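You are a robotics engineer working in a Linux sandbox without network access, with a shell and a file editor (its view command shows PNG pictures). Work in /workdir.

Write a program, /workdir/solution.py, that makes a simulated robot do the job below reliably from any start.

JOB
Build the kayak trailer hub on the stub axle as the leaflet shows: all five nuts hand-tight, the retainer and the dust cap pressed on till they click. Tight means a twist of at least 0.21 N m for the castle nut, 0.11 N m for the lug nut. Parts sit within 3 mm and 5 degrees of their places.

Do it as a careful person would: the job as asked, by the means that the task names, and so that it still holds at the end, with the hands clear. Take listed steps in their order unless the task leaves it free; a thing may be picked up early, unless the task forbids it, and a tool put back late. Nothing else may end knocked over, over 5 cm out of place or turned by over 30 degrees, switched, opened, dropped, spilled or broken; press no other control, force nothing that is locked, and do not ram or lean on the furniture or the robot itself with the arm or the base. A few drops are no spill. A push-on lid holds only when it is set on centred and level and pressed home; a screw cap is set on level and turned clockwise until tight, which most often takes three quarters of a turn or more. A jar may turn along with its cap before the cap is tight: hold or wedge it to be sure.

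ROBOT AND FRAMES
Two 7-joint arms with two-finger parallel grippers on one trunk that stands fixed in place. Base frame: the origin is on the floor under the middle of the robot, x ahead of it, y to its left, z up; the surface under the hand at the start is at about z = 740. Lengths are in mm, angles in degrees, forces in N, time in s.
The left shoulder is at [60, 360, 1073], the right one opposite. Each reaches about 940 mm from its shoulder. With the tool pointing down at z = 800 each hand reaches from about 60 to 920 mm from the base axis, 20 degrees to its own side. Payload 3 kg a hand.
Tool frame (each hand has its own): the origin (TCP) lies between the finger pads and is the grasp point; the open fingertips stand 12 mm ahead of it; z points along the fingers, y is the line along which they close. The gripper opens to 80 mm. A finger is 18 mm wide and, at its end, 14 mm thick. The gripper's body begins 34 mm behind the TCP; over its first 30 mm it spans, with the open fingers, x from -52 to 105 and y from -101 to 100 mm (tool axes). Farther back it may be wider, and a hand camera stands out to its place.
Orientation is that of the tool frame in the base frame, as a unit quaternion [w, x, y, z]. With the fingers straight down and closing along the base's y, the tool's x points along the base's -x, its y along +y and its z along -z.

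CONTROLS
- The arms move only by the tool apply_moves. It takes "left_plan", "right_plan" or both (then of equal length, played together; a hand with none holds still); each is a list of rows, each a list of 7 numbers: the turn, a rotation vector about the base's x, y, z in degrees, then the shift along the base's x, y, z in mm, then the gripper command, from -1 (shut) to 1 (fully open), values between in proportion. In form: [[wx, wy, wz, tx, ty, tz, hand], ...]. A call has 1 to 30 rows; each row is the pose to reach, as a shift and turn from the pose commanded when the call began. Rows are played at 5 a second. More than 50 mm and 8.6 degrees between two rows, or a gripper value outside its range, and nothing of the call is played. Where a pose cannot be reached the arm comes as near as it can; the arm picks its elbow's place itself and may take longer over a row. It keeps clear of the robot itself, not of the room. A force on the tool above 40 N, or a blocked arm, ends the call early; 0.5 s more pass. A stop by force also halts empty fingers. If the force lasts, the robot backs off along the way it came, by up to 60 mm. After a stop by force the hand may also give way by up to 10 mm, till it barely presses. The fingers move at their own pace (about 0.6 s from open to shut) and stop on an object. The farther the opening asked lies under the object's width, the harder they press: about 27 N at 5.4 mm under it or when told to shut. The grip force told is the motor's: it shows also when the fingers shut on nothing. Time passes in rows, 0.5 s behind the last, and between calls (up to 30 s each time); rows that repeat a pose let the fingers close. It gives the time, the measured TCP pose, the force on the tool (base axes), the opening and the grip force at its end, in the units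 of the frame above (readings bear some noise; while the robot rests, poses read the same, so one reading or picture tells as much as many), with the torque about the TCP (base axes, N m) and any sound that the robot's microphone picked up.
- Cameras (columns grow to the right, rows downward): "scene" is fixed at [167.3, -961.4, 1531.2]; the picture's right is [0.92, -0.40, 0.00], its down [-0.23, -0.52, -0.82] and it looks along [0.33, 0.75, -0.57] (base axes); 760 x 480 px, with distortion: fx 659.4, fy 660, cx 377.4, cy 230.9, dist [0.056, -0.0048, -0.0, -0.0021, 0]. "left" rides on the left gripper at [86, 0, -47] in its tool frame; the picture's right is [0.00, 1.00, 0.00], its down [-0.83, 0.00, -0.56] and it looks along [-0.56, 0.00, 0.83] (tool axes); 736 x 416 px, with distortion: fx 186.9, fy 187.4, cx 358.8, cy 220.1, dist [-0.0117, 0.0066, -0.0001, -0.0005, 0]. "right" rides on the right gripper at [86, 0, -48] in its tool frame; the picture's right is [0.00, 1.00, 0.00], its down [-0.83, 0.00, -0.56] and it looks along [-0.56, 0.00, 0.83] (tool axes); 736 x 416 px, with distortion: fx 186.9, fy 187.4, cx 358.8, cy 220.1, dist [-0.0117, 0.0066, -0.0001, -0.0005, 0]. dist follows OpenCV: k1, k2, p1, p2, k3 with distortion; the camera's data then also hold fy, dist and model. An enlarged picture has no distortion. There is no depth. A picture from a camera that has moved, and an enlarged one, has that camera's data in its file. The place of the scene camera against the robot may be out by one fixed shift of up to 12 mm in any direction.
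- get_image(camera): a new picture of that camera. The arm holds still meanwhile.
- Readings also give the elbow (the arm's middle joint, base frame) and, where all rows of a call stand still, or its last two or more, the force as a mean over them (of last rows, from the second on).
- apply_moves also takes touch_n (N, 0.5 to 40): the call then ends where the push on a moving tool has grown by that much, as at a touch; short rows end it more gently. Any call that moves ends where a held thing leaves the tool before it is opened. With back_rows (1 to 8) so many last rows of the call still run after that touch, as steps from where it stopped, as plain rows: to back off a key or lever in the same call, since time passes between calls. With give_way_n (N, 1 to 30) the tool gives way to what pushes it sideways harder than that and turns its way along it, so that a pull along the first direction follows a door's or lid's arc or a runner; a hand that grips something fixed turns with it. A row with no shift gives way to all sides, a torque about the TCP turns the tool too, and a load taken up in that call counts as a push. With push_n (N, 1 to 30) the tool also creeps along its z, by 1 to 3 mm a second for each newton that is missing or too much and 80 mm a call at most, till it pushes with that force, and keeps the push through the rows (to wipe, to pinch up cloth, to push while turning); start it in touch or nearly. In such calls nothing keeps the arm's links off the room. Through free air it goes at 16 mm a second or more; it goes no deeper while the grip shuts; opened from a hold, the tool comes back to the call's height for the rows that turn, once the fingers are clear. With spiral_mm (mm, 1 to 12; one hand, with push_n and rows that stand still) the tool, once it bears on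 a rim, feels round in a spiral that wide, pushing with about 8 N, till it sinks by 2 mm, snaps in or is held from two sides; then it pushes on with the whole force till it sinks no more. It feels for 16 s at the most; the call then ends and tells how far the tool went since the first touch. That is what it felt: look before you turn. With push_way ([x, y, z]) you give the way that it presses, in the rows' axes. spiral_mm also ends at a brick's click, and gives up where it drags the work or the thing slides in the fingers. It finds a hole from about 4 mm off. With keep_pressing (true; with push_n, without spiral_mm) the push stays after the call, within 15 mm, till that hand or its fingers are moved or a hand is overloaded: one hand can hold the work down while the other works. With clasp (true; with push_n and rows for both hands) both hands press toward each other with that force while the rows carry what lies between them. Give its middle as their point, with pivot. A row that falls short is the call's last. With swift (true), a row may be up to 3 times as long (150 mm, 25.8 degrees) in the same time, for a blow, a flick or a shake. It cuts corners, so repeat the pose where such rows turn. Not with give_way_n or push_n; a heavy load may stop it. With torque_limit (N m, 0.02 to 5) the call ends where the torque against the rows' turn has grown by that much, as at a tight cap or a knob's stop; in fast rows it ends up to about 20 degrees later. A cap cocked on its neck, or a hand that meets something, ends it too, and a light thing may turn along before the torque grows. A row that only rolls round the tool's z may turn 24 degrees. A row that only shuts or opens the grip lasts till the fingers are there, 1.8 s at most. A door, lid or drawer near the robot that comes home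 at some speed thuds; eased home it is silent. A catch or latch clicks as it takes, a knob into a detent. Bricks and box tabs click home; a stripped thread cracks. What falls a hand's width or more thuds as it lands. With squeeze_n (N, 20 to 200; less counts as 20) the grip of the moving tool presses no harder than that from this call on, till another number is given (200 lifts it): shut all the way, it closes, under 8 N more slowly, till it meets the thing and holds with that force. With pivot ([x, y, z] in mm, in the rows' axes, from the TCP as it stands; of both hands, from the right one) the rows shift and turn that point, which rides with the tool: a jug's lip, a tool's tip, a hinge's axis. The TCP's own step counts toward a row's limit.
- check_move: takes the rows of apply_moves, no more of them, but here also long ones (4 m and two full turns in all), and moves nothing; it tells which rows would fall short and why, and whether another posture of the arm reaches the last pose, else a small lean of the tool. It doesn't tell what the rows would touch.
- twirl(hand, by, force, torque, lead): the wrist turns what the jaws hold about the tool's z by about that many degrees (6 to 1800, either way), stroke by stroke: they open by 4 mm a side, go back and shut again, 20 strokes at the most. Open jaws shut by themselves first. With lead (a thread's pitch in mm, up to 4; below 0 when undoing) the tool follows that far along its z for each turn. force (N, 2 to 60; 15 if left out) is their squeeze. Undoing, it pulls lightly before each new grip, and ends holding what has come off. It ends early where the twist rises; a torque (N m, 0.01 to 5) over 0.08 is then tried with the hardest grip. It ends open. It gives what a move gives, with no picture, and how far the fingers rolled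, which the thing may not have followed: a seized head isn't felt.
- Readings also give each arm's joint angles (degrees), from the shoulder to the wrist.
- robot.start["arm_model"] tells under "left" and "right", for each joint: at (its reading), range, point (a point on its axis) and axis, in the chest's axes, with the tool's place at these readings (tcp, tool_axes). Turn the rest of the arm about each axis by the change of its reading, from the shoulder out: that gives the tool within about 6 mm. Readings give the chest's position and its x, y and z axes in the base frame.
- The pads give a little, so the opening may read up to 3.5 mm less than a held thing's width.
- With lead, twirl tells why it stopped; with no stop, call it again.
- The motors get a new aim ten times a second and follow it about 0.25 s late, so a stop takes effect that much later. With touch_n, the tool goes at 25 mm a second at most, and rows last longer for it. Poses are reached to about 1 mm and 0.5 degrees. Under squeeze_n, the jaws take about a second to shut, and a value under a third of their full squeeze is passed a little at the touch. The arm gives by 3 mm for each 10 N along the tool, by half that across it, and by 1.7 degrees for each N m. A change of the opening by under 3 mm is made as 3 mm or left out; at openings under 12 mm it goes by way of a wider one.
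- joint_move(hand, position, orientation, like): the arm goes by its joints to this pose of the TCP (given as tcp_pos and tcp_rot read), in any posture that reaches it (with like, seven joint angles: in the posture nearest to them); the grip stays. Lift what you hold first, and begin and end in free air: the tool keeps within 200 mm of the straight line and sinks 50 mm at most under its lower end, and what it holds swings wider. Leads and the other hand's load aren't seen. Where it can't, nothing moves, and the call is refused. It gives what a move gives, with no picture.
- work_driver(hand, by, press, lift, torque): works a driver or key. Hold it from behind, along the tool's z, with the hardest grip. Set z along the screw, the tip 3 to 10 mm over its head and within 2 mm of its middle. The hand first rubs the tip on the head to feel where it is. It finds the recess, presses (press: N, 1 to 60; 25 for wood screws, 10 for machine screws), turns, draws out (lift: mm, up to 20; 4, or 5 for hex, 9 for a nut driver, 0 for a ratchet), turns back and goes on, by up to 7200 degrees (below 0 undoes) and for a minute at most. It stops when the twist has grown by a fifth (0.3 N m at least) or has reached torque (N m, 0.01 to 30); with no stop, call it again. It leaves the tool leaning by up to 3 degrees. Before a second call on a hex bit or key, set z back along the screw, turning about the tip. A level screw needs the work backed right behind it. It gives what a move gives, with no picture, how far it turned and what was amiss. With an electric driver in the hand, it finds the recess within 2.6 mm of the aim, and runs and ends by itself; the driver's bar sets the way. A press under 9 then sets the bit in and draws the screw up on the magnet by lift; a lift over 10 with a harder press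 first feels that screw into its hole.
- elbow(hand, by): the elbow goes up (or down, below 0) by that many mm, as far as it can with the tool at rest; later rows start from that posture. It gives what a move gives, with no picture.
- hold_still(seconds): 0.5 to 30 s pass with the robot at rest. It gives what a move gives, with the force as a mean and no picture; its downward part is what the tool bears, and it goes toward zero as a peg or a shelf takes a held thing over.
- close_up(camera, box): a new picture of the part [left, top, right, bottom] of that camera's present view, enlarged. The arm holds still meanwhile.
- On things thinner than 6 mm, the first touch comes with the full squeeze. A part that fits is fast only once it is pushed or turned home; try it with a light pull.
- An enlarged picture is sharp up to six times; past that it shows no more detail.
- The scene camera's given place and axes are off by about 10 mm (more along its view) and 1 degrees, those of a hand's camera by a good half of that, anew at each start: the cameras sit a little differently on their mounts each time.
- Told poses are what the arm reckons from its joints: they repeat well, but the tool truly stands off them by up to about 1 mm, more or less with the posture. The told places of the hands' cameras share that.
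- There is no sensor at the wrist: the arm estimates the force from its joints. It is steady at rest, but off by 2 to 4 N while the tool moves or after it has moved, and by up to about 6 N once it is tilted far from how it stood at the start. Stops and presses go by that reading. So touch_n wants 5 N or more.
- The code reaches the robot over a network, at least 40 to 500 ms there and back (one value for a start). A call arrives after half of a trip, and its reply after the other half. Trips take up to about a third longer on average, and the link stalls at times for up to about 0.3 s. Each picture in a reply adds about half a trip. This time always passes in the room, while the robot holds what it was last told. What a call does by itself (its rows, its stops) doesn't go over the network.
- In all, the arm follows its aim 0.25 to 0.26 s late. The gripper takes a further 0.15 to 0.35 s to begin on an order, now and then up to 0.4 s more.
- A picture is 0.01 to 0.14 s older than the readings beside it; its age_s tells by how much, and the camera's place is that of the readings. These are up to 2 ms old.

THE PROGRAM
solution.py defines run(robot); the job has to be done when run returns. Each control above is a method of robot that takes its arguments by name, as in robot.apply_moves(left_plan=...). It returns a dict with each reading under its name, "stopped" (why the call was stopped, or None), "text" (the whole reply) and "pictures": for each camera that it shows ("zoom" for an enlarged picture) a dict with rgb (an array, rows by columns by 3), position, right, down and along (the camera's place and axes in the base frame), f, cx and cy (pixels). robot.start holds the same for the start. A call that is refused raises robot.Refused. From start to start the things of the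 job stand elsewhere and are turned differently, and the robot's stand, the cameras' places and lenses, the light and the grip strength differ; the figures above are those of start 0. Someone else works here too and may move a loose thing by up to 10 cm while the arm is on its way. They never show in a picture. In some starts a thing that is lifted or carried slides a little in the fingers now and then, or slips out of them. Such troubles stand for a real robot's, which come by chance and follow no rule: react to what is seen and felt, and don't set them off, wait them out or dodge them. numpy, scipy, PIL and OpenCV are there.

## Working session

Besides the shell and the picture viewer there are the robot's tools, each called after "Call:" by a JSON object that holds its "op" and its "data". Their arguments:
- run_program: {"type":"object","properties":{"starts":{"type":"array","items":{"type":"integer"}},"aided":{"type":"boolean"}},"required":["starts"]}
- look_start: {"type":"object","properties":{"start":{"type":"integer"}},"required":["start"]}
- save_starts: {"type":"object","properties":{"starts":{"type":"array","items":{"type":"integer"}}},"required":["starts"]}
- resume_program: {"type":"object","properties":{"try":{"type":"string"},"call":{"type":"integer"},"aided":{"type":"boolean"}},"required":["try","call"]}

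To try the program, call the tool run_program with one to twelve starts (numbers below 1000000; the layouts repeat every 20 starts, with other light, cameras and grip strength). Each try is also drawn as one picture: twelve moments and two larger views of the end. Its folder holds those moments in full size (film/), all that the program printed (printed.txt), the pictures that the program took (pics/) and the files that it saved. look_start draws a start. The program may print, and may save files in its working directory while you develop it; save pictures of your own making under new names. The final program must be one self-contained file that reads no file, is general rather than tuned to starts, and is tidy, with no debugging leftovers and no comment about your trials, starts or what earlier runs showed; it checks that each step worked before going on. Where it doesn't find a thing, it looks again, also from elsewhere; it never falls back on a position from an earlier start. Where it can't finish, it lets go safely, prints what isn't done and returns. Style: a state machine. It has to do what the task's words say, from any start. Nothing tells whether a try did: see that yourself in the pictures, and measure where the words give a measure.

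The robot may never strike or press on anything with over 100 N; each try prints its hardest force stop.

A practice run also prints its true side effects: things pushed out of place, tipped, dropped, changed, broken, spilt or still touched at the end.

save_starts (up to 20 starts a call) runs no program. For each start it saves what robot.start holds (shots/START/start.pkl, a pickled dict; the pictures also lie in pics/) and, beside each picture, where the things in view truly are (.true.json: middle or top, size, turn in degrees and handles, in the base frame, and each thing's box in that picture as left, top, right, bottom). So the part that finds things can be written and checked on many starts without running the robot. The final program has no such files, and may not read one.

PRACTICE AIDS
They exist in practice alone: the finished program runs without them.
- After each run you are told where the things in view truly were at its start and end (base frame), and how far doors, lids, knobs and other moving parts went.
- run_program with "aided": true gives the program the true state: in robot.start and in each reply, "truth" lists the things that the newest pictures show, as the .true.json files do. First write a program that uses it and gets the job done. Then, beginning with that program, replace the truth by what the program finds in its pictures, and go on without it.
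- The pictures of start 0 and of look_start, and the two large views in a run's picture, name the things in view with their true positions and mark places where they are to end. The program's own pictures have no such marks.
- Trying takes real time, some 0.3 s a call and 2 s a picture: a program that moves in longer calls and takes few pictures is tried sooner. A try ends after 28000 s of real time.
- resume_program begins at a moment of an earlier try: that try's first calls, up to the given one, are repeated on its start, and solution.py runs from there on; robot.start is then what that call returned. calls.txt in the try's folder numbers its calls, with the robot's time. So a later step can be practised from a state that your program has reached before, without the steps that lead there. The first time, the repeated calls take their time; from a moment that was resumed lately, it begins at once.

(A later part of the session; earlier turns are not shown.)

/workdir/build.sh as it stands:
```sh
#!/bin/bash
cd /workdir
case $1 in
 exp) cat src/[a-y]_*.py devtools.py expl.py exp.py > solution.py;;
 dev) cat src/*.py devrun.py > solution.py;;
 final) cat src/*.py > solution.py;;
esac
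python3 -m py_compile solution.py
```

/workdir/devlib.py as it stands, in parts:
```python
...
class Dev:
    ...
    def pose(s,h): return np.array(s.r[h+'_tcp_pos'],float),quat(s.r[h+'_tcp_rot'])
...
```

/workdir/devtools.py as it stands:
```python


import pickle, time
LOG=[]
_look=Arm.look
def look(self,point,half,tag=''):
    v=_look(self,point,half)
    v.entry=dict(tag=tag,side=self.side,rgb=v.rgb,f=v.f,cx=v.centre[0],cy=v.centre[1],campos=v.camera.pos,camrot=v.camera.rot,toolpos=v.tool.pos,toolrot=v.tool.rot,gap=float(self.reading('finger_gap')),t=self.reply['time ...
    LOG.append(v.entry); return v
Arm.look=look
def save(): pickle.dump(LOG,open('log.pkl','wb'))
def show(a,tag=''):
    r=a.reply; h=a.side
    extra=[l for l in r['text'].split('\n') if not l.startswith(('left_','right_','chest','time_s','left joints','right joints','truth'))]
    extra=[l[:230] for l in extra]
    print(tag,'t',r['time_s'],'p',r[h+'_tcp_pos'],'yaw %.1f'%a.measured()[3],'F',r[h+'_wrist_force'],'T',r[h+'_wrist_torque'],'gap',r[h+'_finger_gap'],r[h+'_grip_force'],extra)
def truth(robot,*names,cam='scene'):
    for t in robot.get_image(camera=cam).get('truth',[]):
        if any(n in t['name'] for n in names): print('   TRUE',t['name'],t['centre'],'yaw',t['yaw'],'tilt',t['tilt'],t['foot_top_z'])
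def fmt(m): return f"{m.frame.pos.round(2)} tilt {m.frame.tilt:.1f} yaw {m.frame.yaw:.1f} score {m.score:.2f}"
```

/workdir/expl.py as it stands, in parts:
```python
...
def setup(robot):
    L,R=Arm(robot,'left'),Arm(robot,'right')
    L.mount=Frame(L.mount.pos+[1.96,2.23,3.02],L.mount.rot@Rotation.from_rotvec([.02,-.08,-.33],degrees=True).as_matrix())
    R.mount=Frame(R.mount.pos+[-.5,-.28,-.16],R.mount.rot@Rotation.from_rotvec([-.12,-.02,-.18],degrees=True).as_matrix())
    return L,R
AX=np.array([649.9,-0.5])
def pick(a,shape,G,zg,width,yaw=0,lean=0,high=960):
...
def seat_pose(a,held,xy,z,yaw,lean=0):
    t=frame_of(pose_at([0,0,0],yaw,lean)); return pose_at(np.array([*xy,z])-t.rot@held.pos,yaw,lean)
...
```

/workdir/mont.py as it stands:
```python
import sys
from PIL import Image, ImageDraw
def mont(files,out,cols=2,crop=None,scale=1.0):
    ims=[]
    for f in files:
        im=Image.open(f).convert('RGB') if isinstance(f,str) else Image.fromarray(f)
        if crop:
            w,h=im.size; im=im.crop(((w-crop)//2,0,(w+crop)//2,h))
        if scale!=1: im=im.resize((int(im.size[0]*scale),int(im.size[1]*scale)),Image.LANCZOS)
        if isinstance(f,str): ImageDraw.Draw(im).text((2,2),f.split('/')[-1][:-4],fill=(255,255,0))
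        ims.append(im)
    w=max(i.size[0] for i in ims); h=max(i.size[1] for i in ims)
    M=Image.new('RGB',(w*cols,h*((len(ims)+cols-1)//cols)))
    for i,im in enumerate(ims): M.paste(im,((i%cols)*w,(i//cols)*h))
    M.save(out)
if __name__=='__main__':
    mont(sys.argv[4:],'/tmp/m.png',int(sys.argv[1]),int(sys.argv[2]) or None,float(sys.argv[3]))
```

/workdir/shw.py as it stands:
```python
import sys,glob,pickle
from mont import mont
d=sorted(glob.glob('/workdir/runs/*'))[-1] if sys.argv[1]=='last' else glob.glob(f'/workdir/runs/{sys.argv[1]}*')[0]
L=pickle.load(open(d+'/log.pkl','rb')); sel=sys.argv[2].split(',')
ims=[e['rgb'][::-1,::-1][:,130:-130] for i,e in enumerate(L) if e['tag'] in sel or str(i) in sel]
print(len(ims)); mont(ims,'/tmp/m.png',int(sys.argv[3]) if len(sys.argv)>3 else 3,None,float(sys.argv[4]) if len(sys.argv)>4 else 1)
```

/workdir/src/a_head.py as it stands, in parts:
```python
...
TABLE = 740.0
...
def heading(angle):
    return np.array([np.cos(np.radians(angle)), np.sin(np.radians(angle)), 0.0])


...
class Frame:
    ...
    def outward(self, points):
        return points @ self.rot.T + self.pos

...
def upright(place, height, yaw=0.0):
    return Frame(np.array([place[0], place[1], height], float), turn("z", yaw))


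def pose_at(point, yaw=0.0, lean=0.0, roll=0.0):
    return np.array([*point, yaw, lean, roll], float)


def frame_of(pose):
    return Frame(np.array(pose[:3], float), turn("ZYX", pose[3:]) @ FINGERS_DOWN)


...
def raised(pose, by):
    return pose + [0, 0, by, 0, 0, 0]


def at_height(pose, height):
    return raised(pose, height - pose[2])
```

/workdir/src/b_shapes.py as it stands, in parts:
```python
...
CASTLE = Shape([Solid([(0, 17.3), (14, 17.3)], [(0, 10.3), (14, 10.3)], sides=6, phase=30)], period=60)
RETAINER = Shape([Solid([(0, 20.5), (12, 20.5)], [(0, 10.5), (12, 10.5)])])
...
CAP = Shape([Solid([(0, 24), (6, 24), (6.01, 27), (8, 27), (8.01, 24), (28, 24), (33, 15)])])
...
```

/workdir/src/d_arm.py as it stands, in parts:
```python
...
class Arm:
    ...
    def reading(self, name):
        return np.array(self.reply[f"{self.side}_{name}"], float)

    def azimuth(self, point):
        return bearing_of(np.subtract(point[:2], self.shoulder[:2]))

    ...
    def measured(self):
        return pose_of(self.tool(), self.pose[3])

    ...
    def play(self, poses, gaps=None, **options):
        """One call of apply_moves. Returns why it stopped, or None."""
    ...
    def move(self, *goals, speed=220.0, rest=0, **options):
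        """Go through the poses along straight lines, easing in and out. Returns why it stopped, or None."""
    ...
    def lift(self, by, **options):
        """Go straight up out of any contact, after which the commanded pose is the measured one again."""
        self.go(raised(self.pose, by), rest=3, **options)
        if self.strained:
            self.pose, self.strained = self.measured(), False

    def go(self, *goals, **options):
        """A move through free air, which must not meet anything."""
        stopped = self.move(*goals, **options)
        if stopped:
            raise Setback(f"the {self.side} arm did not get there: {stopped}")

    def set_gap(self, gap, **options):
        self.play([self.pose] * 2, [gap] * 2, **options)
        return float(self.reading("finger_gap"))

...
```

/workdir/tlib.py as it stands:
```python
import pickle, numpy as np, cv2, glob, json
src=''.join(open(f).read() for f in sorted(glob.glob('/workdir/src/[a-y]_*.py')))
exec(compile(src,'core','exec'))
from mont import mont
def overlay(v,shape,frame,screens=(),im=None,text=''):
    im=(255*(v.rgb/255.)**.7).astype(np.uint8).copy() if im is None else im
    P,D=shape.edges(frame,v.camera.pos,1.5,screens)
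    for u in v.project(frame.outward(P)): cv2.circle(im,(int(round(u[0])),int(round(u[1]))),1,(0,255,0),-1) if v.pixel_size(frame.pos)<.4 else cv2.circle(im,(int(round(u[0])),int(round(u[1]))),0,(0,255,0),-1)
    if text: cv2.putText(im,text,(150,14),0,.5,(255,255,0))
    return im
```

Call:
{"op": "resume_program", "data": {"try": "011_start0", "call": 117, "aided": true}}

```text
start 0: the program crashed; ended at 168 s after 10 calls; force stops 1, the hardest at 58 N; side effects: alloy hub is still touched; picture: runs/012_start0/film.png
truly, at the start (base frame, mm): grease seal middle [546.0, 26.0, 744.0], turned 7.0 degrees; taper bearing middle [715.0, 290.0, 748.0], turned 172.0 degrees; taper bearing middle [516.0, -139.0, 747.0], turned -81.0 degrees; alloy wheel hub middle [727.0, 133.0, 786.0], turned -176.0 degrees; spindle washer middle [788.0, -14.0, 760.0], turned -75.0 degrees; castle nut middle [607.0, -116.0, 749.0], turned 156.0 degrees; blue nut retainer middle [568.0, -327.0, 746.0], turned -53.0 degrees; lug nut middle [545.0, 162.0, 749.0], turned -27.0 degrees; lug nut middle [650.0, 409.0, 749.0], turned -144.0 degrees; lug nut middle [566.0, -250.0, 749.0], turned 76.0 degrees; lug nut middle [645.0, -245.0, 749.0], turned -25.0 degrees; dust cap middle [461.0, 14.0, 756.0], turned 127.0 degrees
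truly, at the end (base frame, mm): taper bearing middle [651.0, 0.0, 848.0], turned -86.0 degrees; alloy wheel hub middle [650.0, 0.0, 817.0], turned -177.0 degrees; spindle washer middle [788.0, -14.0, 760.0], turned -75.0 degrees; castle nut middle [607.0, -116.0, 749.0], turned 156.0 degrees; blue nut retainer middle [568.0, -327.0, 746.0], turned -53.0 degrees; lug nut middle [545.0, 162.0, 749.0], turned -27.0 degrees; lug nut middle [650.0, 409.0, 749.0], turned -144.0 degrees; lug nut middle [566.0, -250.0, 749.0], turned 76.0 degrees; lug nut middle [645.0, -245.0, 749.0], turned -25.0 degrees; dust cap middle [461.0, 14.0, 756.0], turned 127.0 degrees; washer stand middle [788.0, -14.0, 752.0], turned -75.0 degrees; leaflet middle [946.0, 18.0, 873.0], turned -90.0 degrees
   TRUE taper bearing [651.0, 0.0, 848.0] yaw -86.0 tilt 173 [837.0, 859.0]
close [788.25 -14.81 757.73] tilt 0.0 yaw 0.1 score 0.85
Traceback (most recent call last):
  File "solution.py", line 549, in run
    try: body(robot)
         ~~~~^^^^^^^
  File "solution.py", line 555, in body
    h=pick(a,WASHER,[upright([788.4,-14.5],757.5)],764,40,yaw=10,lean=-8)
  File "solution.py", line 525, in pick
    a.go(pose_at([c[0],c[1],zg+12],yaw,lean),speed=120); print(a.move(pose_at([c[0],c[1],zg],yaw,lean),touch_n=8,rest=2)); show(a,'down')
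    ~~~~^^^^^^^^^^^^^^^^^^^^^^^^^^^^^^^^^^^^^^^^^^^^^^^
  File "solution.py", line 451, in go
    raise Setback(f"the {self.side} arm did not get there: {stopped}")
<run_path>.Setback: the right arm did not get there: stopped in row 3 (right hand): the force on the tool passed its limit at 58 N (the readings are from after the stop); the commanded pose is now the measured one
```

View /workdir/runs/012_start0/film.png

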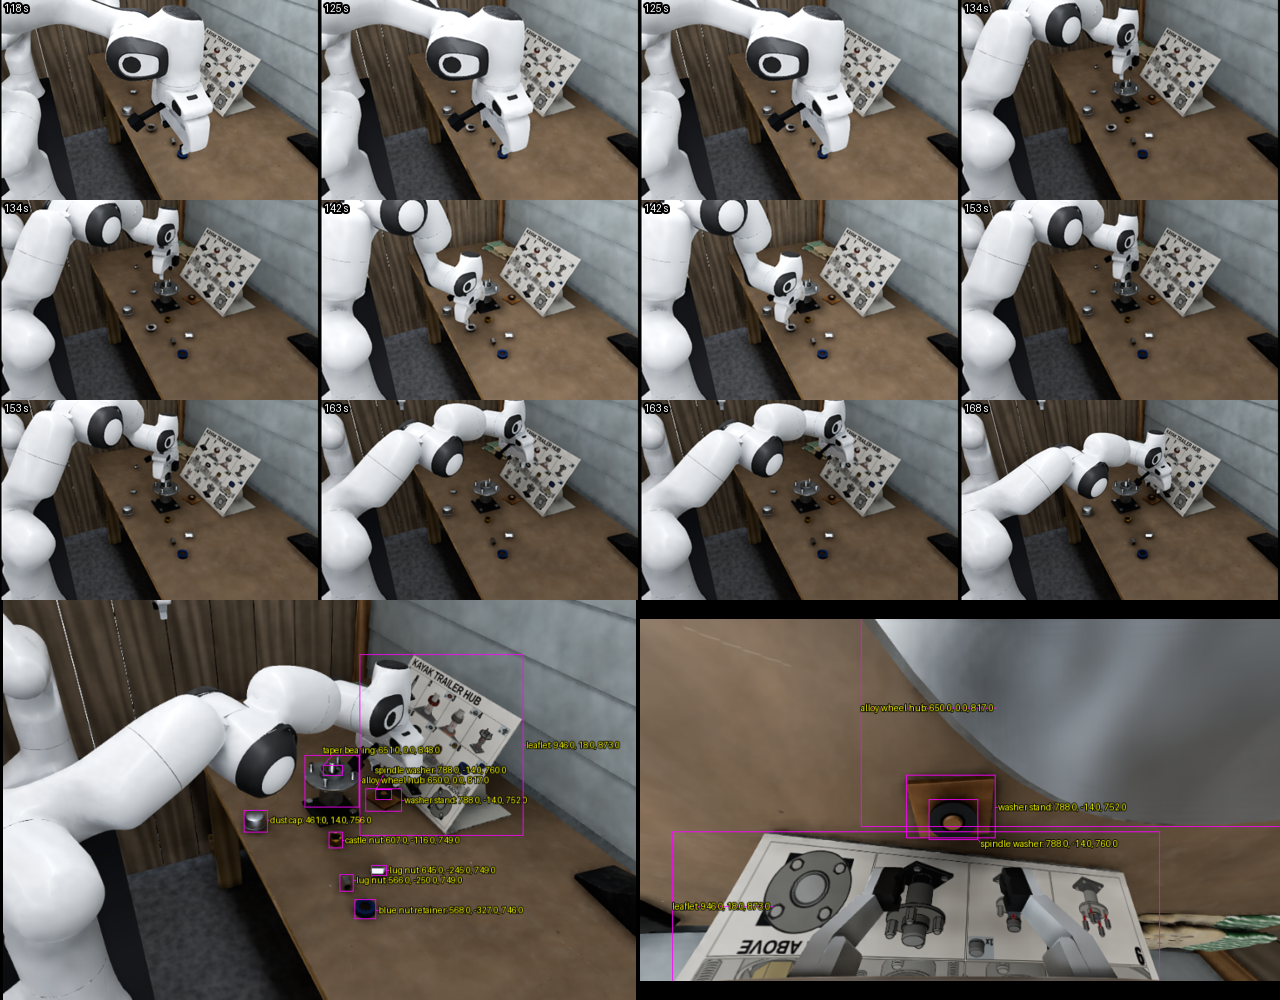

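```bash
cd /workdir; cat > src/e_room.py <<'EOF'


# ---------------------------------------------------------------- room for the hand

def box_skin(xs, ys, zs, step=10.0):
    """Points over the surface of a box."""
    axes = [np.linspace(a, b, int(np.ceil(abs(b - a) / step)) + 1) for a, b in (xs, ys, zs)]
    grid = np.stack(np.meshgrid(*axes, indexing="ij"), -1)
    outside = np.ones(grid.shape[:3], bool)
    outside[1:-1, 1:-1, 1:-1] = False
    return grid[outside]


HAND = np.concatenate([box_skin((-18, 18), (-96, 96), (-34, -55), 13), box_skin((-25, 25), (-103, 103), (-60, -100), 17),
                       box_skin((-53, 108), (-23, 23), (-40, -95), 15), box_skin((-48, 48), (-48, 48), (-110, -250), 35)])


def finger_skin(gap):
    finger = np.concatenate([box_skin((-9, 9), (0, 14.5), (12, -6), 9), box_skin((-10, 10), (9, 26), (-20, -33), 13)])
    return np.concatenate([(finger + [0, gap / 2, 0]) * [1, side, 1] for side in (1, -1)])


def clearance(pose, gap, posts):
    """How far the fingers, and the rest of the hand, stay from upright posts (x, y, radius, top)."""
    posts = posts[np.hypot(*(posts[:, :2] - pose[:2]).T) < 260 + posts[:, 2]]
    fingers = finger_skin(gap)
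    points = frame_of(pose).outward(np.concatenate([fingers, HAND]))
    beside = np.hypot(points[:, :1] - posts[:, 0], points[:, 1:2] - posts[:, 1]) - posts[:, 2]
    free = np.maximum(beside, points[:, 2:] - posts[:, 3]).min(1, initial=99.0)
    body = np.minimum(free, points[:, 2] - TABLE)[len(fingers):]
    return free[:len(fingers)].min(), body.min()
EOF
python3 - <<'EOF'
import sys; sys.path.insert(0,'/workdir')
from tlib import *
import time
print(len(HAND),len(finger_skin(40)))
posts=[(650,0,65,865),(650,0,12,878),(607,-116,18,758)]+[(850+d*.55+20,y,20,740+d+20) for d in range(0,260,20) for y in range(-190,230,20)]
posts=np.array(posts,float)
t=time.time()
for lean in (-16,-8,0,8):
  print(lean,[(yaw,round(clearance(pose_at([788.4,-14.5,766],yaw,lean),52,posts)[1])) for yaw in range(-90,100,10)])
print(time.time()-t)
EOF
```

```text
618 88
-16 [(-90, -29), (-80, -34), (-70, -35), (-60, -26), (-50, -12), (-40, -10), (-30, -31), (-20, -51), (-10, -51), (0, -51), (10, -48), (20, -27), (30, -6), (40, -16), (50, -29), (60, -36), (70, -32), (80, -29), (90, -29)]
-8 [(-90, -30), (-80, -34), (-70, -30), (-60, -17), (-50, -3), (-40, -10), (-30, -30), (-20, -43), (-10, -42), (0, -43), (10, -42), (20, -26), (30, -6), (40, -5), (50, -20), (60, -31), (70, -33), (80, -29), (90, -30)]
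0 [(-90, -29), (-80, -31), (-70, -23), (-60, -7), (-50, 0), (-40, -10), (-30, -26), (-20, -36), (-10, -34), (0, -34), (10, -35), (20, -23), (30, -6), (40, 7), (50, -11), (60, -25), (70, -32), (80, -29), (90, -29)]
8 [(-90, -30), (-80, -27), (-70, -15), (-60, -3), (-50, -3), (-40, -8), (-30, -23), (-20, -30), (-10, -28), (0, -28), (10, -29), (20, -20), (30, -5), (40, 3), (50, -2), (60, -18), (70, -29), (80, -29), (90, -30)]
0.23976755142211914
```

```bash
cd /workdir; cat > exp.py <<'EOF'
def run(robot):
    try: body(robot)
    finally: save()
def body(robot):
    L,R=setup(robot)
    a=R; xy=np.array([650.0,-0.4])
    posts=np.array([(650,0,65,865),(650,0,12,878)],float)
    print([(yaw,round(clearance(pose_at([607,-116,757.5],yaw),52,posts)[1])) for yaw in range(-90,200,10)])
    h=pick(a,CASTLE,[upright([607,-116],740,y) for y in (0,15,30,45)],757.5,30,yaw=-55)
    yaw=a.pose[3]
    p=seat_pose(a,h,xy,878+4,yaw)
    a.go(at_height(a.pose,950),at_height(p,950),p,rest=3); show(a,'above')
    a.look([*AX,880],30,'ca')
    print(a.move(raised(p,-25),touch_n=6,rest=2)); show(a,'lowered')
    a.look([*AX,880],30,'ca'); truth(robot,'castle','bearing',cam='right')
EOF
python3 - <<'EOF'
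from tlib import *
posts=np.array([(650,0,65,865),(650,0,12,878)],float)
print([(yaw,round(clearance(pose_at([607,-116,757.5],yaw),52,posts)[1])) for yaw in range(-90,200,10)])
EOF
```

```text
[(-90, -43), (-80, -25), (-70, -8), (-60, -10), (-50, -28), (-40, -44), (-30, -46), (-20, -43), (-10, -46), (0, -43), (10, -27), (20, -9), (30, 2), (40, 2), (50, 1), (60, 4), (70, 6), (80, 4), (90, 1), (100, 2), (110, 2), (120, -10), (130, -28), (140, -44), (150, -46), (160, -43), (170, -46), (180, -43), (190, -27)]
```

```bash
cd /workdir; sed -i 's/757.5,30,yaw=-55)/757.5,30,yaw=66)/; /posts/d' exp.py; ./build.sh exp
```

```text
(no output)
```

Call:
{"op": "resume_program", "data": {"try": "011_start0", "call": 117, "aided": true}}

```text
start 0: the program ran to its end; ended at 181 s after 18 calls; force stops 0; side effects: hub nut is still touched; picture: runs/013_start0/film.png
truly, at the start (base frame, mm): grease seal middle [546.0, 26.0, 744.0], turned 7.0 degrees; taper bearing middle [715.0, 290.0, 748.0], turned 172.0 degrees; taper bearing middle [516.0, -139.0, 747.0], turned -81.0 degrees; alloy wheel hub middle [727.0, 133.0, 786.0], turned -176.0 degrees; spindle washer middle [788.0, -14.0, 760.0], turned -75.0 degrees; castle nut middle [607.0, -116.0, 749.0], turned 156.0 degrees; blue nut retainer middle [568.0, -327.0, 746.0], turned -53.0 degrees; lug nut middle [545.0, 162.0, 749.0], turned -27.0 degrees; lug nut middle [650.0, 409.0, 749.0], turned -144.0 degrees; lug nut middle [566.0, -250.0, 749.0], turned 76.0 degrees; lug nut middle [645.0, -245.0, 749.0], turned -25.0 degrees; dust cap middle [461.0, 14.0, 756.0], turned 127.0 degrees
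truly, at the end (base frame, mm): taper bearing middle [651.0, 0.0, 848.0], turned -86.0 degrees; alloy wheel hub middle [650.0, 0.0, 817.0], turned -180.0 degrees; spindle washer middle [788.0, -14.0, 760.0], turned -75.0 degrees; castle nut middle [650.0, 0.0, 869.0], turned 156.0 degrees; blue nut retainer middle [568.0, -327.0, 746.0], turned -53.0 degrees; lug nut middle [545.0, 162.0, 749.0], turned -27.0 degrees; lug nut middle [650.0, 409.0, 749.0], turned -144.0 degrees; lug nut middle [566.0, -250.0, 749.0], turned 76.0 degrees; lug nut middle [645.0, -245.0, 749.0], turned -25.0 degrees; dust cap middle [461.0, 14.0, 756.0], turned 127.0 degrees; washer stand middle [788.0, -14.0, 752.0], turned -75.0 degrees; leaflet middle [946.0, 18.0, 873.0], turned -90.0 degrees
close [ 606.8  -115.77  739.99] tilt 0.0 yaw 36.1 score 0.76
None
down t 170.9 p [606.6, -115.2, 757.3] yaw 66.0 F [-0.4, 0.3, -0.9] T [0.05, -0.13, 0.06] gap 47.9 0.1 []
shut t 172.8 p [607.0, -115.4, 757.3] yaw 66.4 F [-0.9, -0.3, -0.5] T [0.0, -0.04, 0.02] gap 29.6 27.1 []
lifted t 174.7 p [607.2, -115.5, 797.5] yaw 66.4 F [0.3, -1.1, -1.6] T [0.04, 0.13, -0.18] gap 29.6 26.9 []
inhand [ 0.39 -0.04 17.16] axis [0.1 0.3] score 0.64 expected [ 0.4  -0.35 17.31]
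above t 178.4 p [650.2, -0.0, 899.0] yaw 66.4 F [0.9, 0.2, -2.2] T [-0.07, 0.21, 0.2] gap 29.6 26.5 []
stopped in row 2 (right hand): the force on the tool changed by as much as was asked; the commanded pose now lies on the row's line, as far along as the tool got
lowered t 180.3 p [650.3, 0.1, 877.4] yaw 66.4 F [0.8, 0.2, 1.1] T [-0.1, 0.09, 0.1] gap 29.6 26.8 ["stopped in row 2 (right hand): the force on the tool changed by as much as was asked; the commanded pose now lies on the row's line, as far along as the tool got"]
   TRUE taper bearing [651.0, 0.0, 848.0] yaw -86.0 tilt 173 [837.0, 859.0]
   TRUE castle nut [650.0, 0.0, 869.0] yaw 156.0 tilt 0 [860.0, 878.0]
```

```bash
cd /workdir; tail -2 runs/013*/calls.txt; cat > exp.py <<'EOF'
def run(robot):
    try: body(robot)
    finally: save()
def body(robot):
    L,R=setup(robot)
    a=R; show(a,'start')
    for n in (6,12):
        print(a.play([a.pose]*8,push_n=n)); show(a,'push'); truth(robot,'castle','bearing',cam='right')
    a.look([*AX,870],30,'ca')
    for k in range(3):
        p=a.pose.copy()
        rows=[p-[0,0,0,20*(i+1),0,0] for i in range(3)]
        print(a.play(rows,push_n=4,torque_limit=0.4)); show(a,'turn'); truth(robot,'castle','bearing',cam='right')
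    a.look([*AX,870],30,'ca')
EOF
./build.sh exp
```

```text
134 180.4 s close_up
135 180.5 s get_image
```

Call:
{"op": "resume_program", "data": {"try": "013_start0", "call": 135, "aided": true}}

```text
start 0: the program ran to its end; ended at 192 s after 16 calls; force stops 1, the hardest at 57 N; side effects: hub nut is still touched; picture: runs/014_start0/film.png
truly, at the start (base frame, mm): grease seal middle [546.0, 26.0, 744.0], turned 7.0 degrees; taper bearing middle [715.0, 290.0, 748.0], turned 172.0 degrees; taper bearing middle [516.0, -139.0, 747.0], turned -81.0 degrees; alloy wheel hub middle [727.0, 133.0, 786.0], turned -176.0 degrees; spindle washer middle [788.0, -14.0, 760.0], turned -75.0 degrees; castle nut middle [607.0, -116.0, 749.0], turned 156.0 degrees; blue nut retainer middle [568.0, -327.0, 746.0], turned -53.0 degrees; lug nut middle [545.0, 162.0, 749.0], turned -27.0 degrees; lug nut middle [650.0, 409.0, 749.0], turned -144.0 degrees; lug nut middle [566.0, -250.0, 749.0], turned 76.0 degrees; lug nut middle [645.0, -245.0, 749.0], turned -25.0 degrees; dust cap middle [461.0, 14.0, 756.0], turned 127.0 degrees
truly, at the end (base frame, mm): taper bearing middle [651.0, 0.0, 848.0], turned -86.0 degrees; alloy wheel hub middle [650.0, 0.0, 817.0], turned -180.0 degrees; spindle washer middle [788.0, -14.0, 760.0], turned -75.0 degrees; castle nut middle [650.0, 0.0, 868.0], turned -7.0 degrees; blue nut retainer middle [568.0, -327.0, 746.0], turned -53.0 degrees; lug nut middle [545.0, 162.0, 749.0], turned -27.0 degrees; lug nut middle [650.0, 409.0, 749.0], turned -144.0 degrees; lug nut middle [566.0, -250.0, 749.0], turned 76.0 degrees; lug nut middle [645.0, -245.0, 749.0], turned -25.0 degrees; dust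 cap middle [461.0, 14.0, 756.0], turned 127.0 degrees; washer stand middle [788.0, -14.0, 752.0], turned -75.0 degrees; leaflet middle [946.0, 18.0, 873.0], turned -90.0 degrees
start t 182.7 p [650.2, 0.1, 877.4] yaw 66.4 F [0.3, 0.3, 1.2] T [-0.09, 0.08, 0.14] gap 29.6 27.2 []
None
push t 185.0 p [650.2, 0.1, 877.4] yaw 66.4 F [-1.4, -1.0, 6.7] T [-0.09, 0.22, 0.11] gap 29.6 27.4 []
   TRUE taper bearing [651.0, 0.0, 848.0] yaw -86.0 tilt 173 [837.0, 859.0]
   TRUE castle nut [650.0, 0.0, 869.0] yaw 156.0 tilt 0 [860.0, 878.0]
None
push t 187.2 p [650.2, 0.1, 877.4] yaw 66.4 F [-3.5, -2.6, 12.3] T [-0.17, 0.22, 0.09] gap 29.6 26.6 []
   TRUE taper bearing [651.0, 0.0, 848.0] yaw -86.0 tilt 173 [837.0, 859.0]
   TRUE castle nut [650.0, 0.0, 869.0] yaw 156.0 tilt 0 [860.0, 878.0]
None
turn t 188.7 p [650.4, -0.2, 877.1] yaw 6.4 F [0.3, 0.3, 3.3] T [-0.08, 0.24, -0.15] gap 29.6 27.1 []
   TRUE taper bearing [651.0, 0.0, 848.0] yaw -86.0 tilt 173 [837.0, 859.0]
   TRUE castle nut [650.0, 0.0, 869.0] yaw 96.0 tilt 0 [860.0, 878.0]
None
turn t 190.0 p [650.4, -0.6, 876.7] yaw -53.5 F [-0.9, -1.9, 3.3] T [0.2, 0.06, 0.02] gap 29.6 26.9 []
   TRUE taper bearing [651.0, 0.0, 848.0] yaw -86.0 tilt 173 [837.0, 859.0]
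   TRUE castle nut [650.0, 0.0, 869.0] yaw 36.0 tilt 0 [860.0, 878.0]
stopped in row 3 (right hand): the force on the tool passed its limit at 57 N (the readings are from after the stop); the commanded pose is now the measured one
turn t 191.4 p [650.1, -0.6, 876.4] yaw -96.8 F [-0.6, -1.3, -0.5] T [0.05, 0.13, 0.05] gap 29.6 27.0 ['stops so far: 1, the hardest at 57 N', 'stopped in row 3 (right hand): the force on the tool passed its limit at 57 N (the readings are from after the stop); the commanded pose is now the measured one']
   TRUE taper bearing [651.0, 0.0, 848.0] yaw -86.0 tilt 173 [837.0, 859.0]
   TRUE castle nut [650.0, 0.0, 868.0] yaw -7.0 tilt 0 [859.0, 877.0]
```

```bash
cd /workdir; tail -17 runs/014*/calls.txt; cat > exp.py <<'EOF'
def run(robot):
    try: body(robot)
    finally: save()
def body(robot):
    L,R=setup(robot)
    a=R; show(a,'start')
    for k in range(4):
        a.reply=robot.twirl(hand='right',by=360,force=20,torque=0.4,lead=2); a.pose=a.measured(); show(a,'twirl'); print(a.reading('joint angles')); truth(robot,'castle','bearing','hub',cam='right')
    a.look([*AX,870],30,'ca')
EOF
./build.sh exp
```

```text
135 180.5 s get_image
136 181.6 s hold_still
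137 181.7 s get_image
138 182.7 s hold_still
139 182.8 s get_image
140 185.0 s apply_moves
141 185.0 s get_image
142 187.2 s apply_moves
143 187.2 s get_image
144 187.3 s close_up
145 188.7 s apply_moves
146 188.7 s get_image
147 190.0 s apply_moves
148 190.1 s get_image
149 191.4 s apply_moves
150 191.5 s get_image
151 191.6 s close_up
```

Call:
{"op": "resume_program", "data": {"try": "014_start0", "call": 146, "aided": true}}

```text
start 0: the program ran to its end; ended at 316 s after 13 calls; force stops 0; side effects: none; picture: runs/015_start0/film.png
truly, at the start (base frame, mm): grease seal middle [546.0, 26.0, 744.0], turned 7.0 degrees; taper bearing middle [715.0, 290.0, 748.0], turned 172.0 degrees; taper bearing middle [516.0, -139.0, 747.0], turned -81.0 degrees; alloy wheel hub middle [727.0, 133.0, 786.0], turned -176.0 degrees; spindle washer middle [788.0, -14.0, 760.0], turned -75.0 degrees; castle nut middle [607.0, -116.0, 749.0], turned 156.0 degrees; blue nut retainer middle [568.0, -327.0, 746.0], turned -53.0 degrees; lug nut middle [545.0, 162.0, 749.0], turned -27.0 degrees; lug nut middle [650.0, 409.0, 749.0], turned -144.0 degrees; lug nut middle [566.0, -250.0, 749.0], turned 76.0 degrees; lug nut middle [645.0, -245.0, 749.0], turned -25.0 degrees; dust cap middle [461.0, 14.0, 756.0], turned 127.0 degrees
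truly, at the end (base frame, mm): taper bearing middle [650.0, 0.0, 847.0], turned -88.0 degrees; alloy wheel hub middle [650.0, 0.0, 817.0], turned -180.0 degrees; spindle washer middle [788.0, -14.0, 760.0], turned -75.0 degrees; castle nut middle [650.0, 0.0, 863.0], turned 156.0 degrees; blue nut retainer middle [568.0, -327.0, 746.0], turned -53.0 degrees; lug nut middle [545.0, 162.0, 749.0], turned -27.0 degrees; lug nut middle [650.0, 409.0, 749.0], turned -144.0 degrees; lug nut middle [566.0, -250.0, 749.0], turned 76.0 degrees; lug nut middle [645.0, -245.0, 749.0], turned -25.0 degrees; dust cap middle [461.0, 14.0, 756.0], turned 127.0 degrees; washer stand middle [788.0, -14.0, 752.0], turned -75.0 degrees; leaflet middle [946.0, 18.0, 873.0], turned -90.0 degrees
start t 190.9 p [650.4, -0.2, 877.1] yaw 6.4 F [0.9, 0.9, 3.2] T [-0.18, 0.29, -0.12] gap 29.6 27.1 []
twirl t 219.9 p [649.7, -0.4, 876.1] yaw 6.2 F [0.0, -0.9, 0.0] T [0.01, 0.3, -0.01] gap 45.6 0.1 ['fingers rolled: 360.0', 'strokes: 4']
[25.5 37.8  6.8 93.5 -4.8 48.7 27.9]
   TRUE taper bearing [651.0, 0.0, 848.0] yaw -86.0 tilt 173 [837.0, 859.0]
   TRUE alloy wheel hub [650.0, 0.0, 817.0] yaw -180.0 tilt 0 [771.0, 864.0]
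   TRUE castle nut [650.0, 0.0, 867.0] yaw 96.0 tilt 0 [858.0, 876.0]
twirl t 249.7 p [649.9, -0.6, 874.9] yaw 6.0 F [0.6, 0.1, -0.2] T [-0.03, 0.25, -0.04] gap 46.0 0.1 ['fingers rolled: 360.0', 'strokes: 4']
[25.5 38.   6.6 93.3 -3.7 48.8 27.2]
   TRUE taper bearing [650.0, 0.0, 848.0] yaw -86.0 tilt 175 [838.0, 857.0]
   TRUE alloy wheel hub [650.0, 0.0, 817.0] yaw -180.0 tilt 0 [771.0, 864.0]
   TRUE castle nut [650.0, 0.0, 866.0] yaw 96.0 tilt 0 [857.0, 875.0]
twirl t 279.8 p [650.4, -0.5, 873.8] yaw 5.5 F [-0.5, -1.4, -2.3] T [0.09, 0.16, -0.1] gap 46.0 0.1 ['fingers rolled: 360.0', 'strokes: 4']
[25.5 38.1  6.5 93.4 -2.9 48.4 27. ]
   TRUE taper bearing [650.0, 0.0, 847.0] yaw -87.0 tilt 179 [839.0, 855.0]
   TRUE alloy wheel hub [650.0, 0.0, 817.0] yaw -180.0 tilt 0 [771.0, 864.0]
   TRUE castle nut [650.0, 0.0, 864.0] yaw 96.0 tilt 0 [855.0, 873.0]
twirl t 315.8 p [650.1, -0.4, 872.8] yaw 62.2 F [-0.2, -0.5, 0.0] T [0.1, 0.05, -0.05] gap 46.0 0.1 ['fingers rolled: 302.0', 'strokes: 5', 'stopped: the twist at the wrist rose to the torque asked for']
[ 16.8  39.1  16.7  93.8 -11.7  48.2 -24.6]
   TRUE taper bearing [650.0, 0.0, 847.0] yaw -88.0 tilt 180 [839.0, 854.0]
   TRUE alloy wheel hub [650.0, 0.0, 817.0] yaw -180.0 tilt 0 [771.0, 864.0]
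   TRUE castle nut [650.0, 0.0, 863.0] yaw 156.0 tilt 0 [854.0, 872.0]
```

```bash
cd /workdir
python3 shw.py last ca 3 1.5; cp /tmp/m.png /tmp/m1.png; ls runs/003*/pics | head -30
```

```text
1
000_left.json
000_left.png
000_right.json
000_right.png
000_scene.json
000_scene.png
004_right.json
004_right.png
009_zoom.json
009_zoom.png
011_zoom.json
011_zoom.png
013_zoom.json
013_zoom.png
016_zoom.json
016_zoom.png
018_zoom.json
018_zoom.png
021_zoom.json
021_zoom.png
024_zoom.json
024_zoom.png
027_zoom.json
027_zoom.png
029_zoom.json
029_zoom.png
```

View /tmp/m1.png

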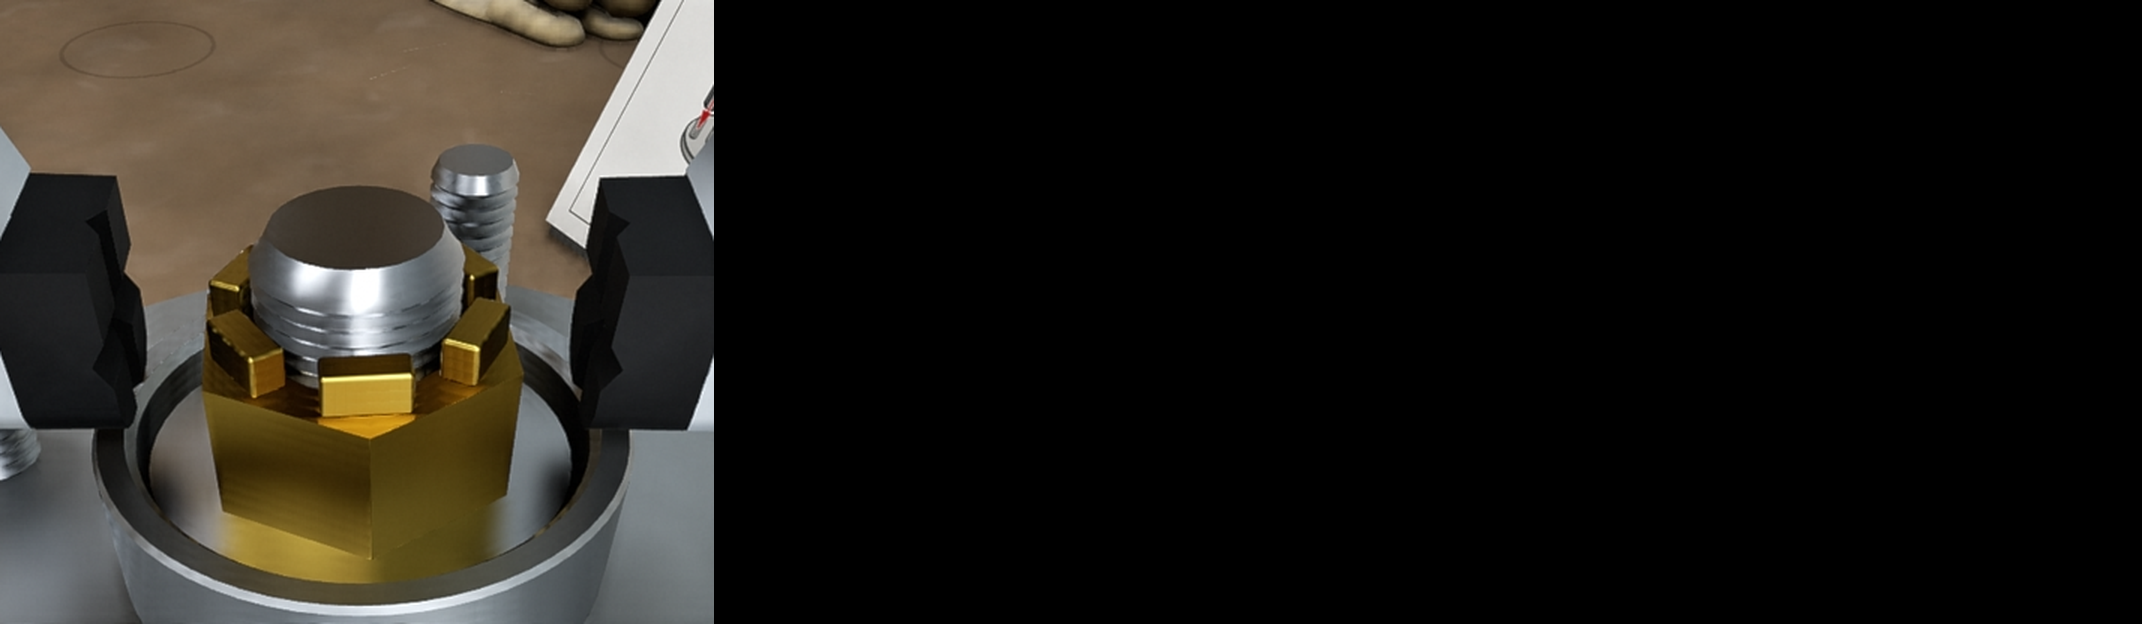

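```bash
cd /workdir; tail -2 runs/015*/calls.txt; cat > exp.py <<'EOF'
def run(robot):
    try: body(robot)
    finally: save()
def body(robot):
    L,R=setup(robot)
    a=R; xy=np.array([650.0,-0.4]); a.gap=46; a.strained=True; a.lift(60)
    h=pick(a,RETAINER,[upright([568,-327],740)],754,41,yaw=0)
    p=seat_pose(a,h,xy,878+4,0)
    a.go(at_height(a.pose,950),at_height(p,950),p,rest=3); show(a,'above')
    a.look([*AX,880],30,'re')
    print(a.move(raised(p,-25),touch_n=6,rest=2)); show(a,'lowered')
    truth(robot,'retainer',cam='right')
    for n in (8,14,20,28):
        print(a.play([a.pose]*8,push_n=n)); show(a,'push'); truth(robot,'retainer',cam='right')
        if 'click' in a.reply['text']: break
    a.set_gap(55); a.lift(50); truth(robot,'retainer',cam='right'); a.look([*AX,870],35,'re')
    h=pick(a,CAP,[upright([461,14],740)],765,50,yaw=20)
    p=seat_pose(a,h,xy,890,20)
    a.go(at_height(a.pose,970),at_height(p,970),p,rest=3); show(a,'above')
    a.look([*AX,880],45,'cap')
    print(a.move(raised(p,-45),touch_n=6,rest=2)); show(a,'lowered')
    truth(robot,'cap',cam='right'); a.look([*AX,870],35,'cap')
    for n in (8,14,20,28):
        print(a.play([a.pose]*8,push_n=n)); show(a,'push'); truth(robot,'cap',cam='right')
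        if 'click' in a.reply['text']: break
    a.set_gap(70); a.lift(50); truth(robot,'cap','hub','bear',cam='right'); a.look([*AX,870],45,'cap')
EOF
./build.sh exp
```

```text
158 315.9 s get_image
159 315.9 s close_up
```

Call:
{"op": "resume_program", "data": {"try": "015_start0", "call": 159, "aided": true}}

```text
start 0: the program crashed; ended at 352 s after 28 calls; force stops 0; side effects: none; picture: runs/016_start0/film.png
truly, at the start (base frame, mm): grease seal middle [546.0, 26.0, 744.0], turned 7.0 degrees; taper bearing middle [715.0, 290.0, 748.0], turned 172.0 degrees; taper bearing middle [516.0, -139.0, 747.0], turned -81.0 degrees; alloy wheel hub middle [727.0, 133.0, 786.0], turned -176.0 degrees; spindle washer middle [788.0, -14.0, 760.0], turned -75.0 degrees; castle nut middle [607.0, -116.0, 749.0], turned 156.0 degrees; blue nut retainer middle [568.0, -327.0, 746.0], turned -53.0 degrees; lug nut middle [545.0, 162.0, 749.0], turned -27.0 degrees; lug nut middle [650.0, 409.0, 749.0], turned -144.0 degrees; lug nut middle [566.0, -250.0, 749.0], turned 76.0 degrees; lug nut middle [645.0, -245.0, 749.0], turned -25.0 degrees; dust cap middle [461.0, 14.0, 756.0], turned 127.0 degrees
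truly, at the end (base frame, mm): taper bearing middle [650.0, 0.0, 846.0], turned -88.0 degrees; alloy wheel hub middle [650.0, 0.0, 817.0], turned -180.0 degrees; spindle washer middle [788.0, -14.0, 760.0], turned -75.0 degrees; castle nut middle [650.0, 0.0, 863.0], turned 156.0 degrees; blue nut retainer middle [650.0, 0.0, 868.0], turned -53.0 degrees; lug nut middle [545.0, 162.0, 749.0], turned -27.0 degrees; lug nut middle [650.0, 409.0, 749.0], turned -144.0 degrees; lug nut middle [566.0, -250.0, 749.0], turned 76.0 degrees; lug nut middle [645.0, -245.0, 749.0], turned -25.0 degrees; dust cap middle [461.0, 14.0, 756.0], turned 127.0 degrees; washer stand middle [788.0, -14.0, 752.0], turned -75.0 degrees; leaflet middle [946.0, 18.0, 873.0], turned -90.0 degrees
p 58.9 0.1 []
shut t 330.6 p [568.0, -327.6, 754.0] yaw -0.0 F [0.1, 1.1, -1.1] T [-0.24, 0.07, 0.03] gap 39.9 27.3 []
lifted t 332.6 p [568.0, -327.7, 793.9] yaw -0.0 F [0.4, -0.1, -1.1] T [-0.16, 0.22, -0.09] gap 39.9 26.9 []
inhand [-0.19 -0.11 13.72] axis [-0.3  0.7] score 0.87 expected [-0.48  0.33 13.9 ]
above t 337.3 p [649.6, -0.3, 896.1] yaw -0.1 F [0.2, -0.2, 0.0] T [0.1, 0.17, 0.02] gap 39.9 26.2 []
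stopped in row 2 (right hand): the force on the tool changed by as much as was asked; the commanded pose now lies on the row's line, as far along as the tool got
lowered t 339.1 p [649.9, -0.2, 877.2] yaw -0.1 F [-0.7, -0.4, -0.4] T [0.1, 0.17, 0.07] gap 39.9 26.9 ["stopped in row 2 (right hand): the force on the tool changed by as much as was asked; the commanded pose now lies on the row's line, as far along as the tool got"]
   TRUE blue nut retainer [650.0, 0.0, 869.0] yaw -53.0 tilt 1 [863.0, 876.0]
None
push t 341.3 p [650.2, 0.1, 876.9] yaw -0.1 F [-4.0, -2.1, 7.9] T [0.13, 0.14, 0.1] gap 39.9 27.6 []
   TRUE blue nut retainer [651.0, 0.0, 869.0] yaw -53.0 tilt 0 [863.0, 875.0]
None
push t 343.5 p [650.2, 0.1, 876.7] yaw -0.1 F [-5.9, -2.8, 14.9] T [0.09, 0.19, 0.1] gap 39.9 27.0 []
   TRUE blue nut retainer [651.0, 0.0, 869.0] yaw -53.0 tilt 0 [863.0, 875.0]
None
push t 345.8 p [650.3, -0.4, 874.2] yaw -0.1 F [-7.0, -5.4, 18.6] T [-0.09, 0.16, 0.14] gap 39.9 27.4 ['heard: snap']
   TRUE blue nut retainer [650.0, 0.0, 868.0] yaw -53.0 tilt 0 [862.0, 874.0]
None
push t 348.1 p [650.3, -0.4, 874.1] yaw -0.0 F [-11.1, -8.1, 27.5] T [-0.13, 0.15, 0.14] gap 39.9 26.7 []
   TRUE blue nut retainer [650.0, 0.0, 868.0] yaw -53.0 tilt 0 [862.0, 874.0]
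Traceback (most recent call last):
  File "solution.py", line 580, in run
    try: body(robot)
         ~~~~^^^^^^^
  File "solution.py", line 594, in body
    a.set_gap(55); a.lift(50); truth(robot,'retainer',cam='right'); a.look([*AX,870],35,'re')
                   ~~~~~~^^^^
  File "solution.py", line 443, in lift
    self.go(raised(self.pose, by), rest=3, **options)
    ~~~~~~~^^^^^^^^^^^^^^^^^^^^^^^^^^^^^^^^^^^^^^^^^^
  File "solution.py", line 451, in go
    raise Setback(f"the {self.side} arm did not get there: {stopped}")
<run_path>.Setback: the right arm did not get there: fell short
```

```bash
cd /workdir
tail -2 runs/016*/calls.txt; cat > exp.py <<'EOF'
def run(robot):
    try: body(robot)
    finally: save()
def body(robot):
    L,R=setup(robot)
    a=R; xy=np.array([650.0,-0.4]); a.gap=55
    a.look([*AX,870],35,'re')
    a.go(at_height(a.pose,960),pose_at([461,14,960],20)); a.set_gap(80); a.go(pose_at([461,14,830],20,-10),rest=3); a.look([461,14,756],32,'cap0')
    a.go(pose_at([461-30,14-10,775],20,-35)+[0,0,30,0,0,0],rest=3); a.look([461,14,756],32,'cap0')
    h=pick(a,CAP,[upright([461,14],740)],765,54,yaw=20)
    h.pos[:2]=0; h.pos[2]=25
    p=seat_pose(a,h,xy,890,20)
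    a.go(at_height(a.pose,970),at_height(p,970),p,rest=3); show(a,'above')
    a.look([*AX,880],45,'cap')
    print(a.move(raised(p,-45),touch_n=6,rest=2)); show(a,'lowered')
    truth(robot,'cap',cam='right'); a.look([*AX,870],35,'cap')
    p=a.pose.copy(); inward=-heading(a.azimuth(p))
    for d in (2,4,6,8,10,12,14):
        q=raised(p,-d); q[:3]+=inward*d*0.2
        print(a.play([q]*3)); show(a,'push %d'%d); truth(robot,'cap',cam='right')
        if 'heard' in a.reply['text'] or a.reading('wrist_force')[2]>30: break
    a.play([at_height(p,a.reading('tcp_pos')[2])]*3); show(a,'eased')
    a.set_gap(70); a.lift(50); truth(robot,'cap','hub','bear',cam='right'); a.look([*AX,870],45,'cap')
EOF
./build.sh exp
```

```text
186 350.3 s apply_moves
187 352.1 s apply_moves
```

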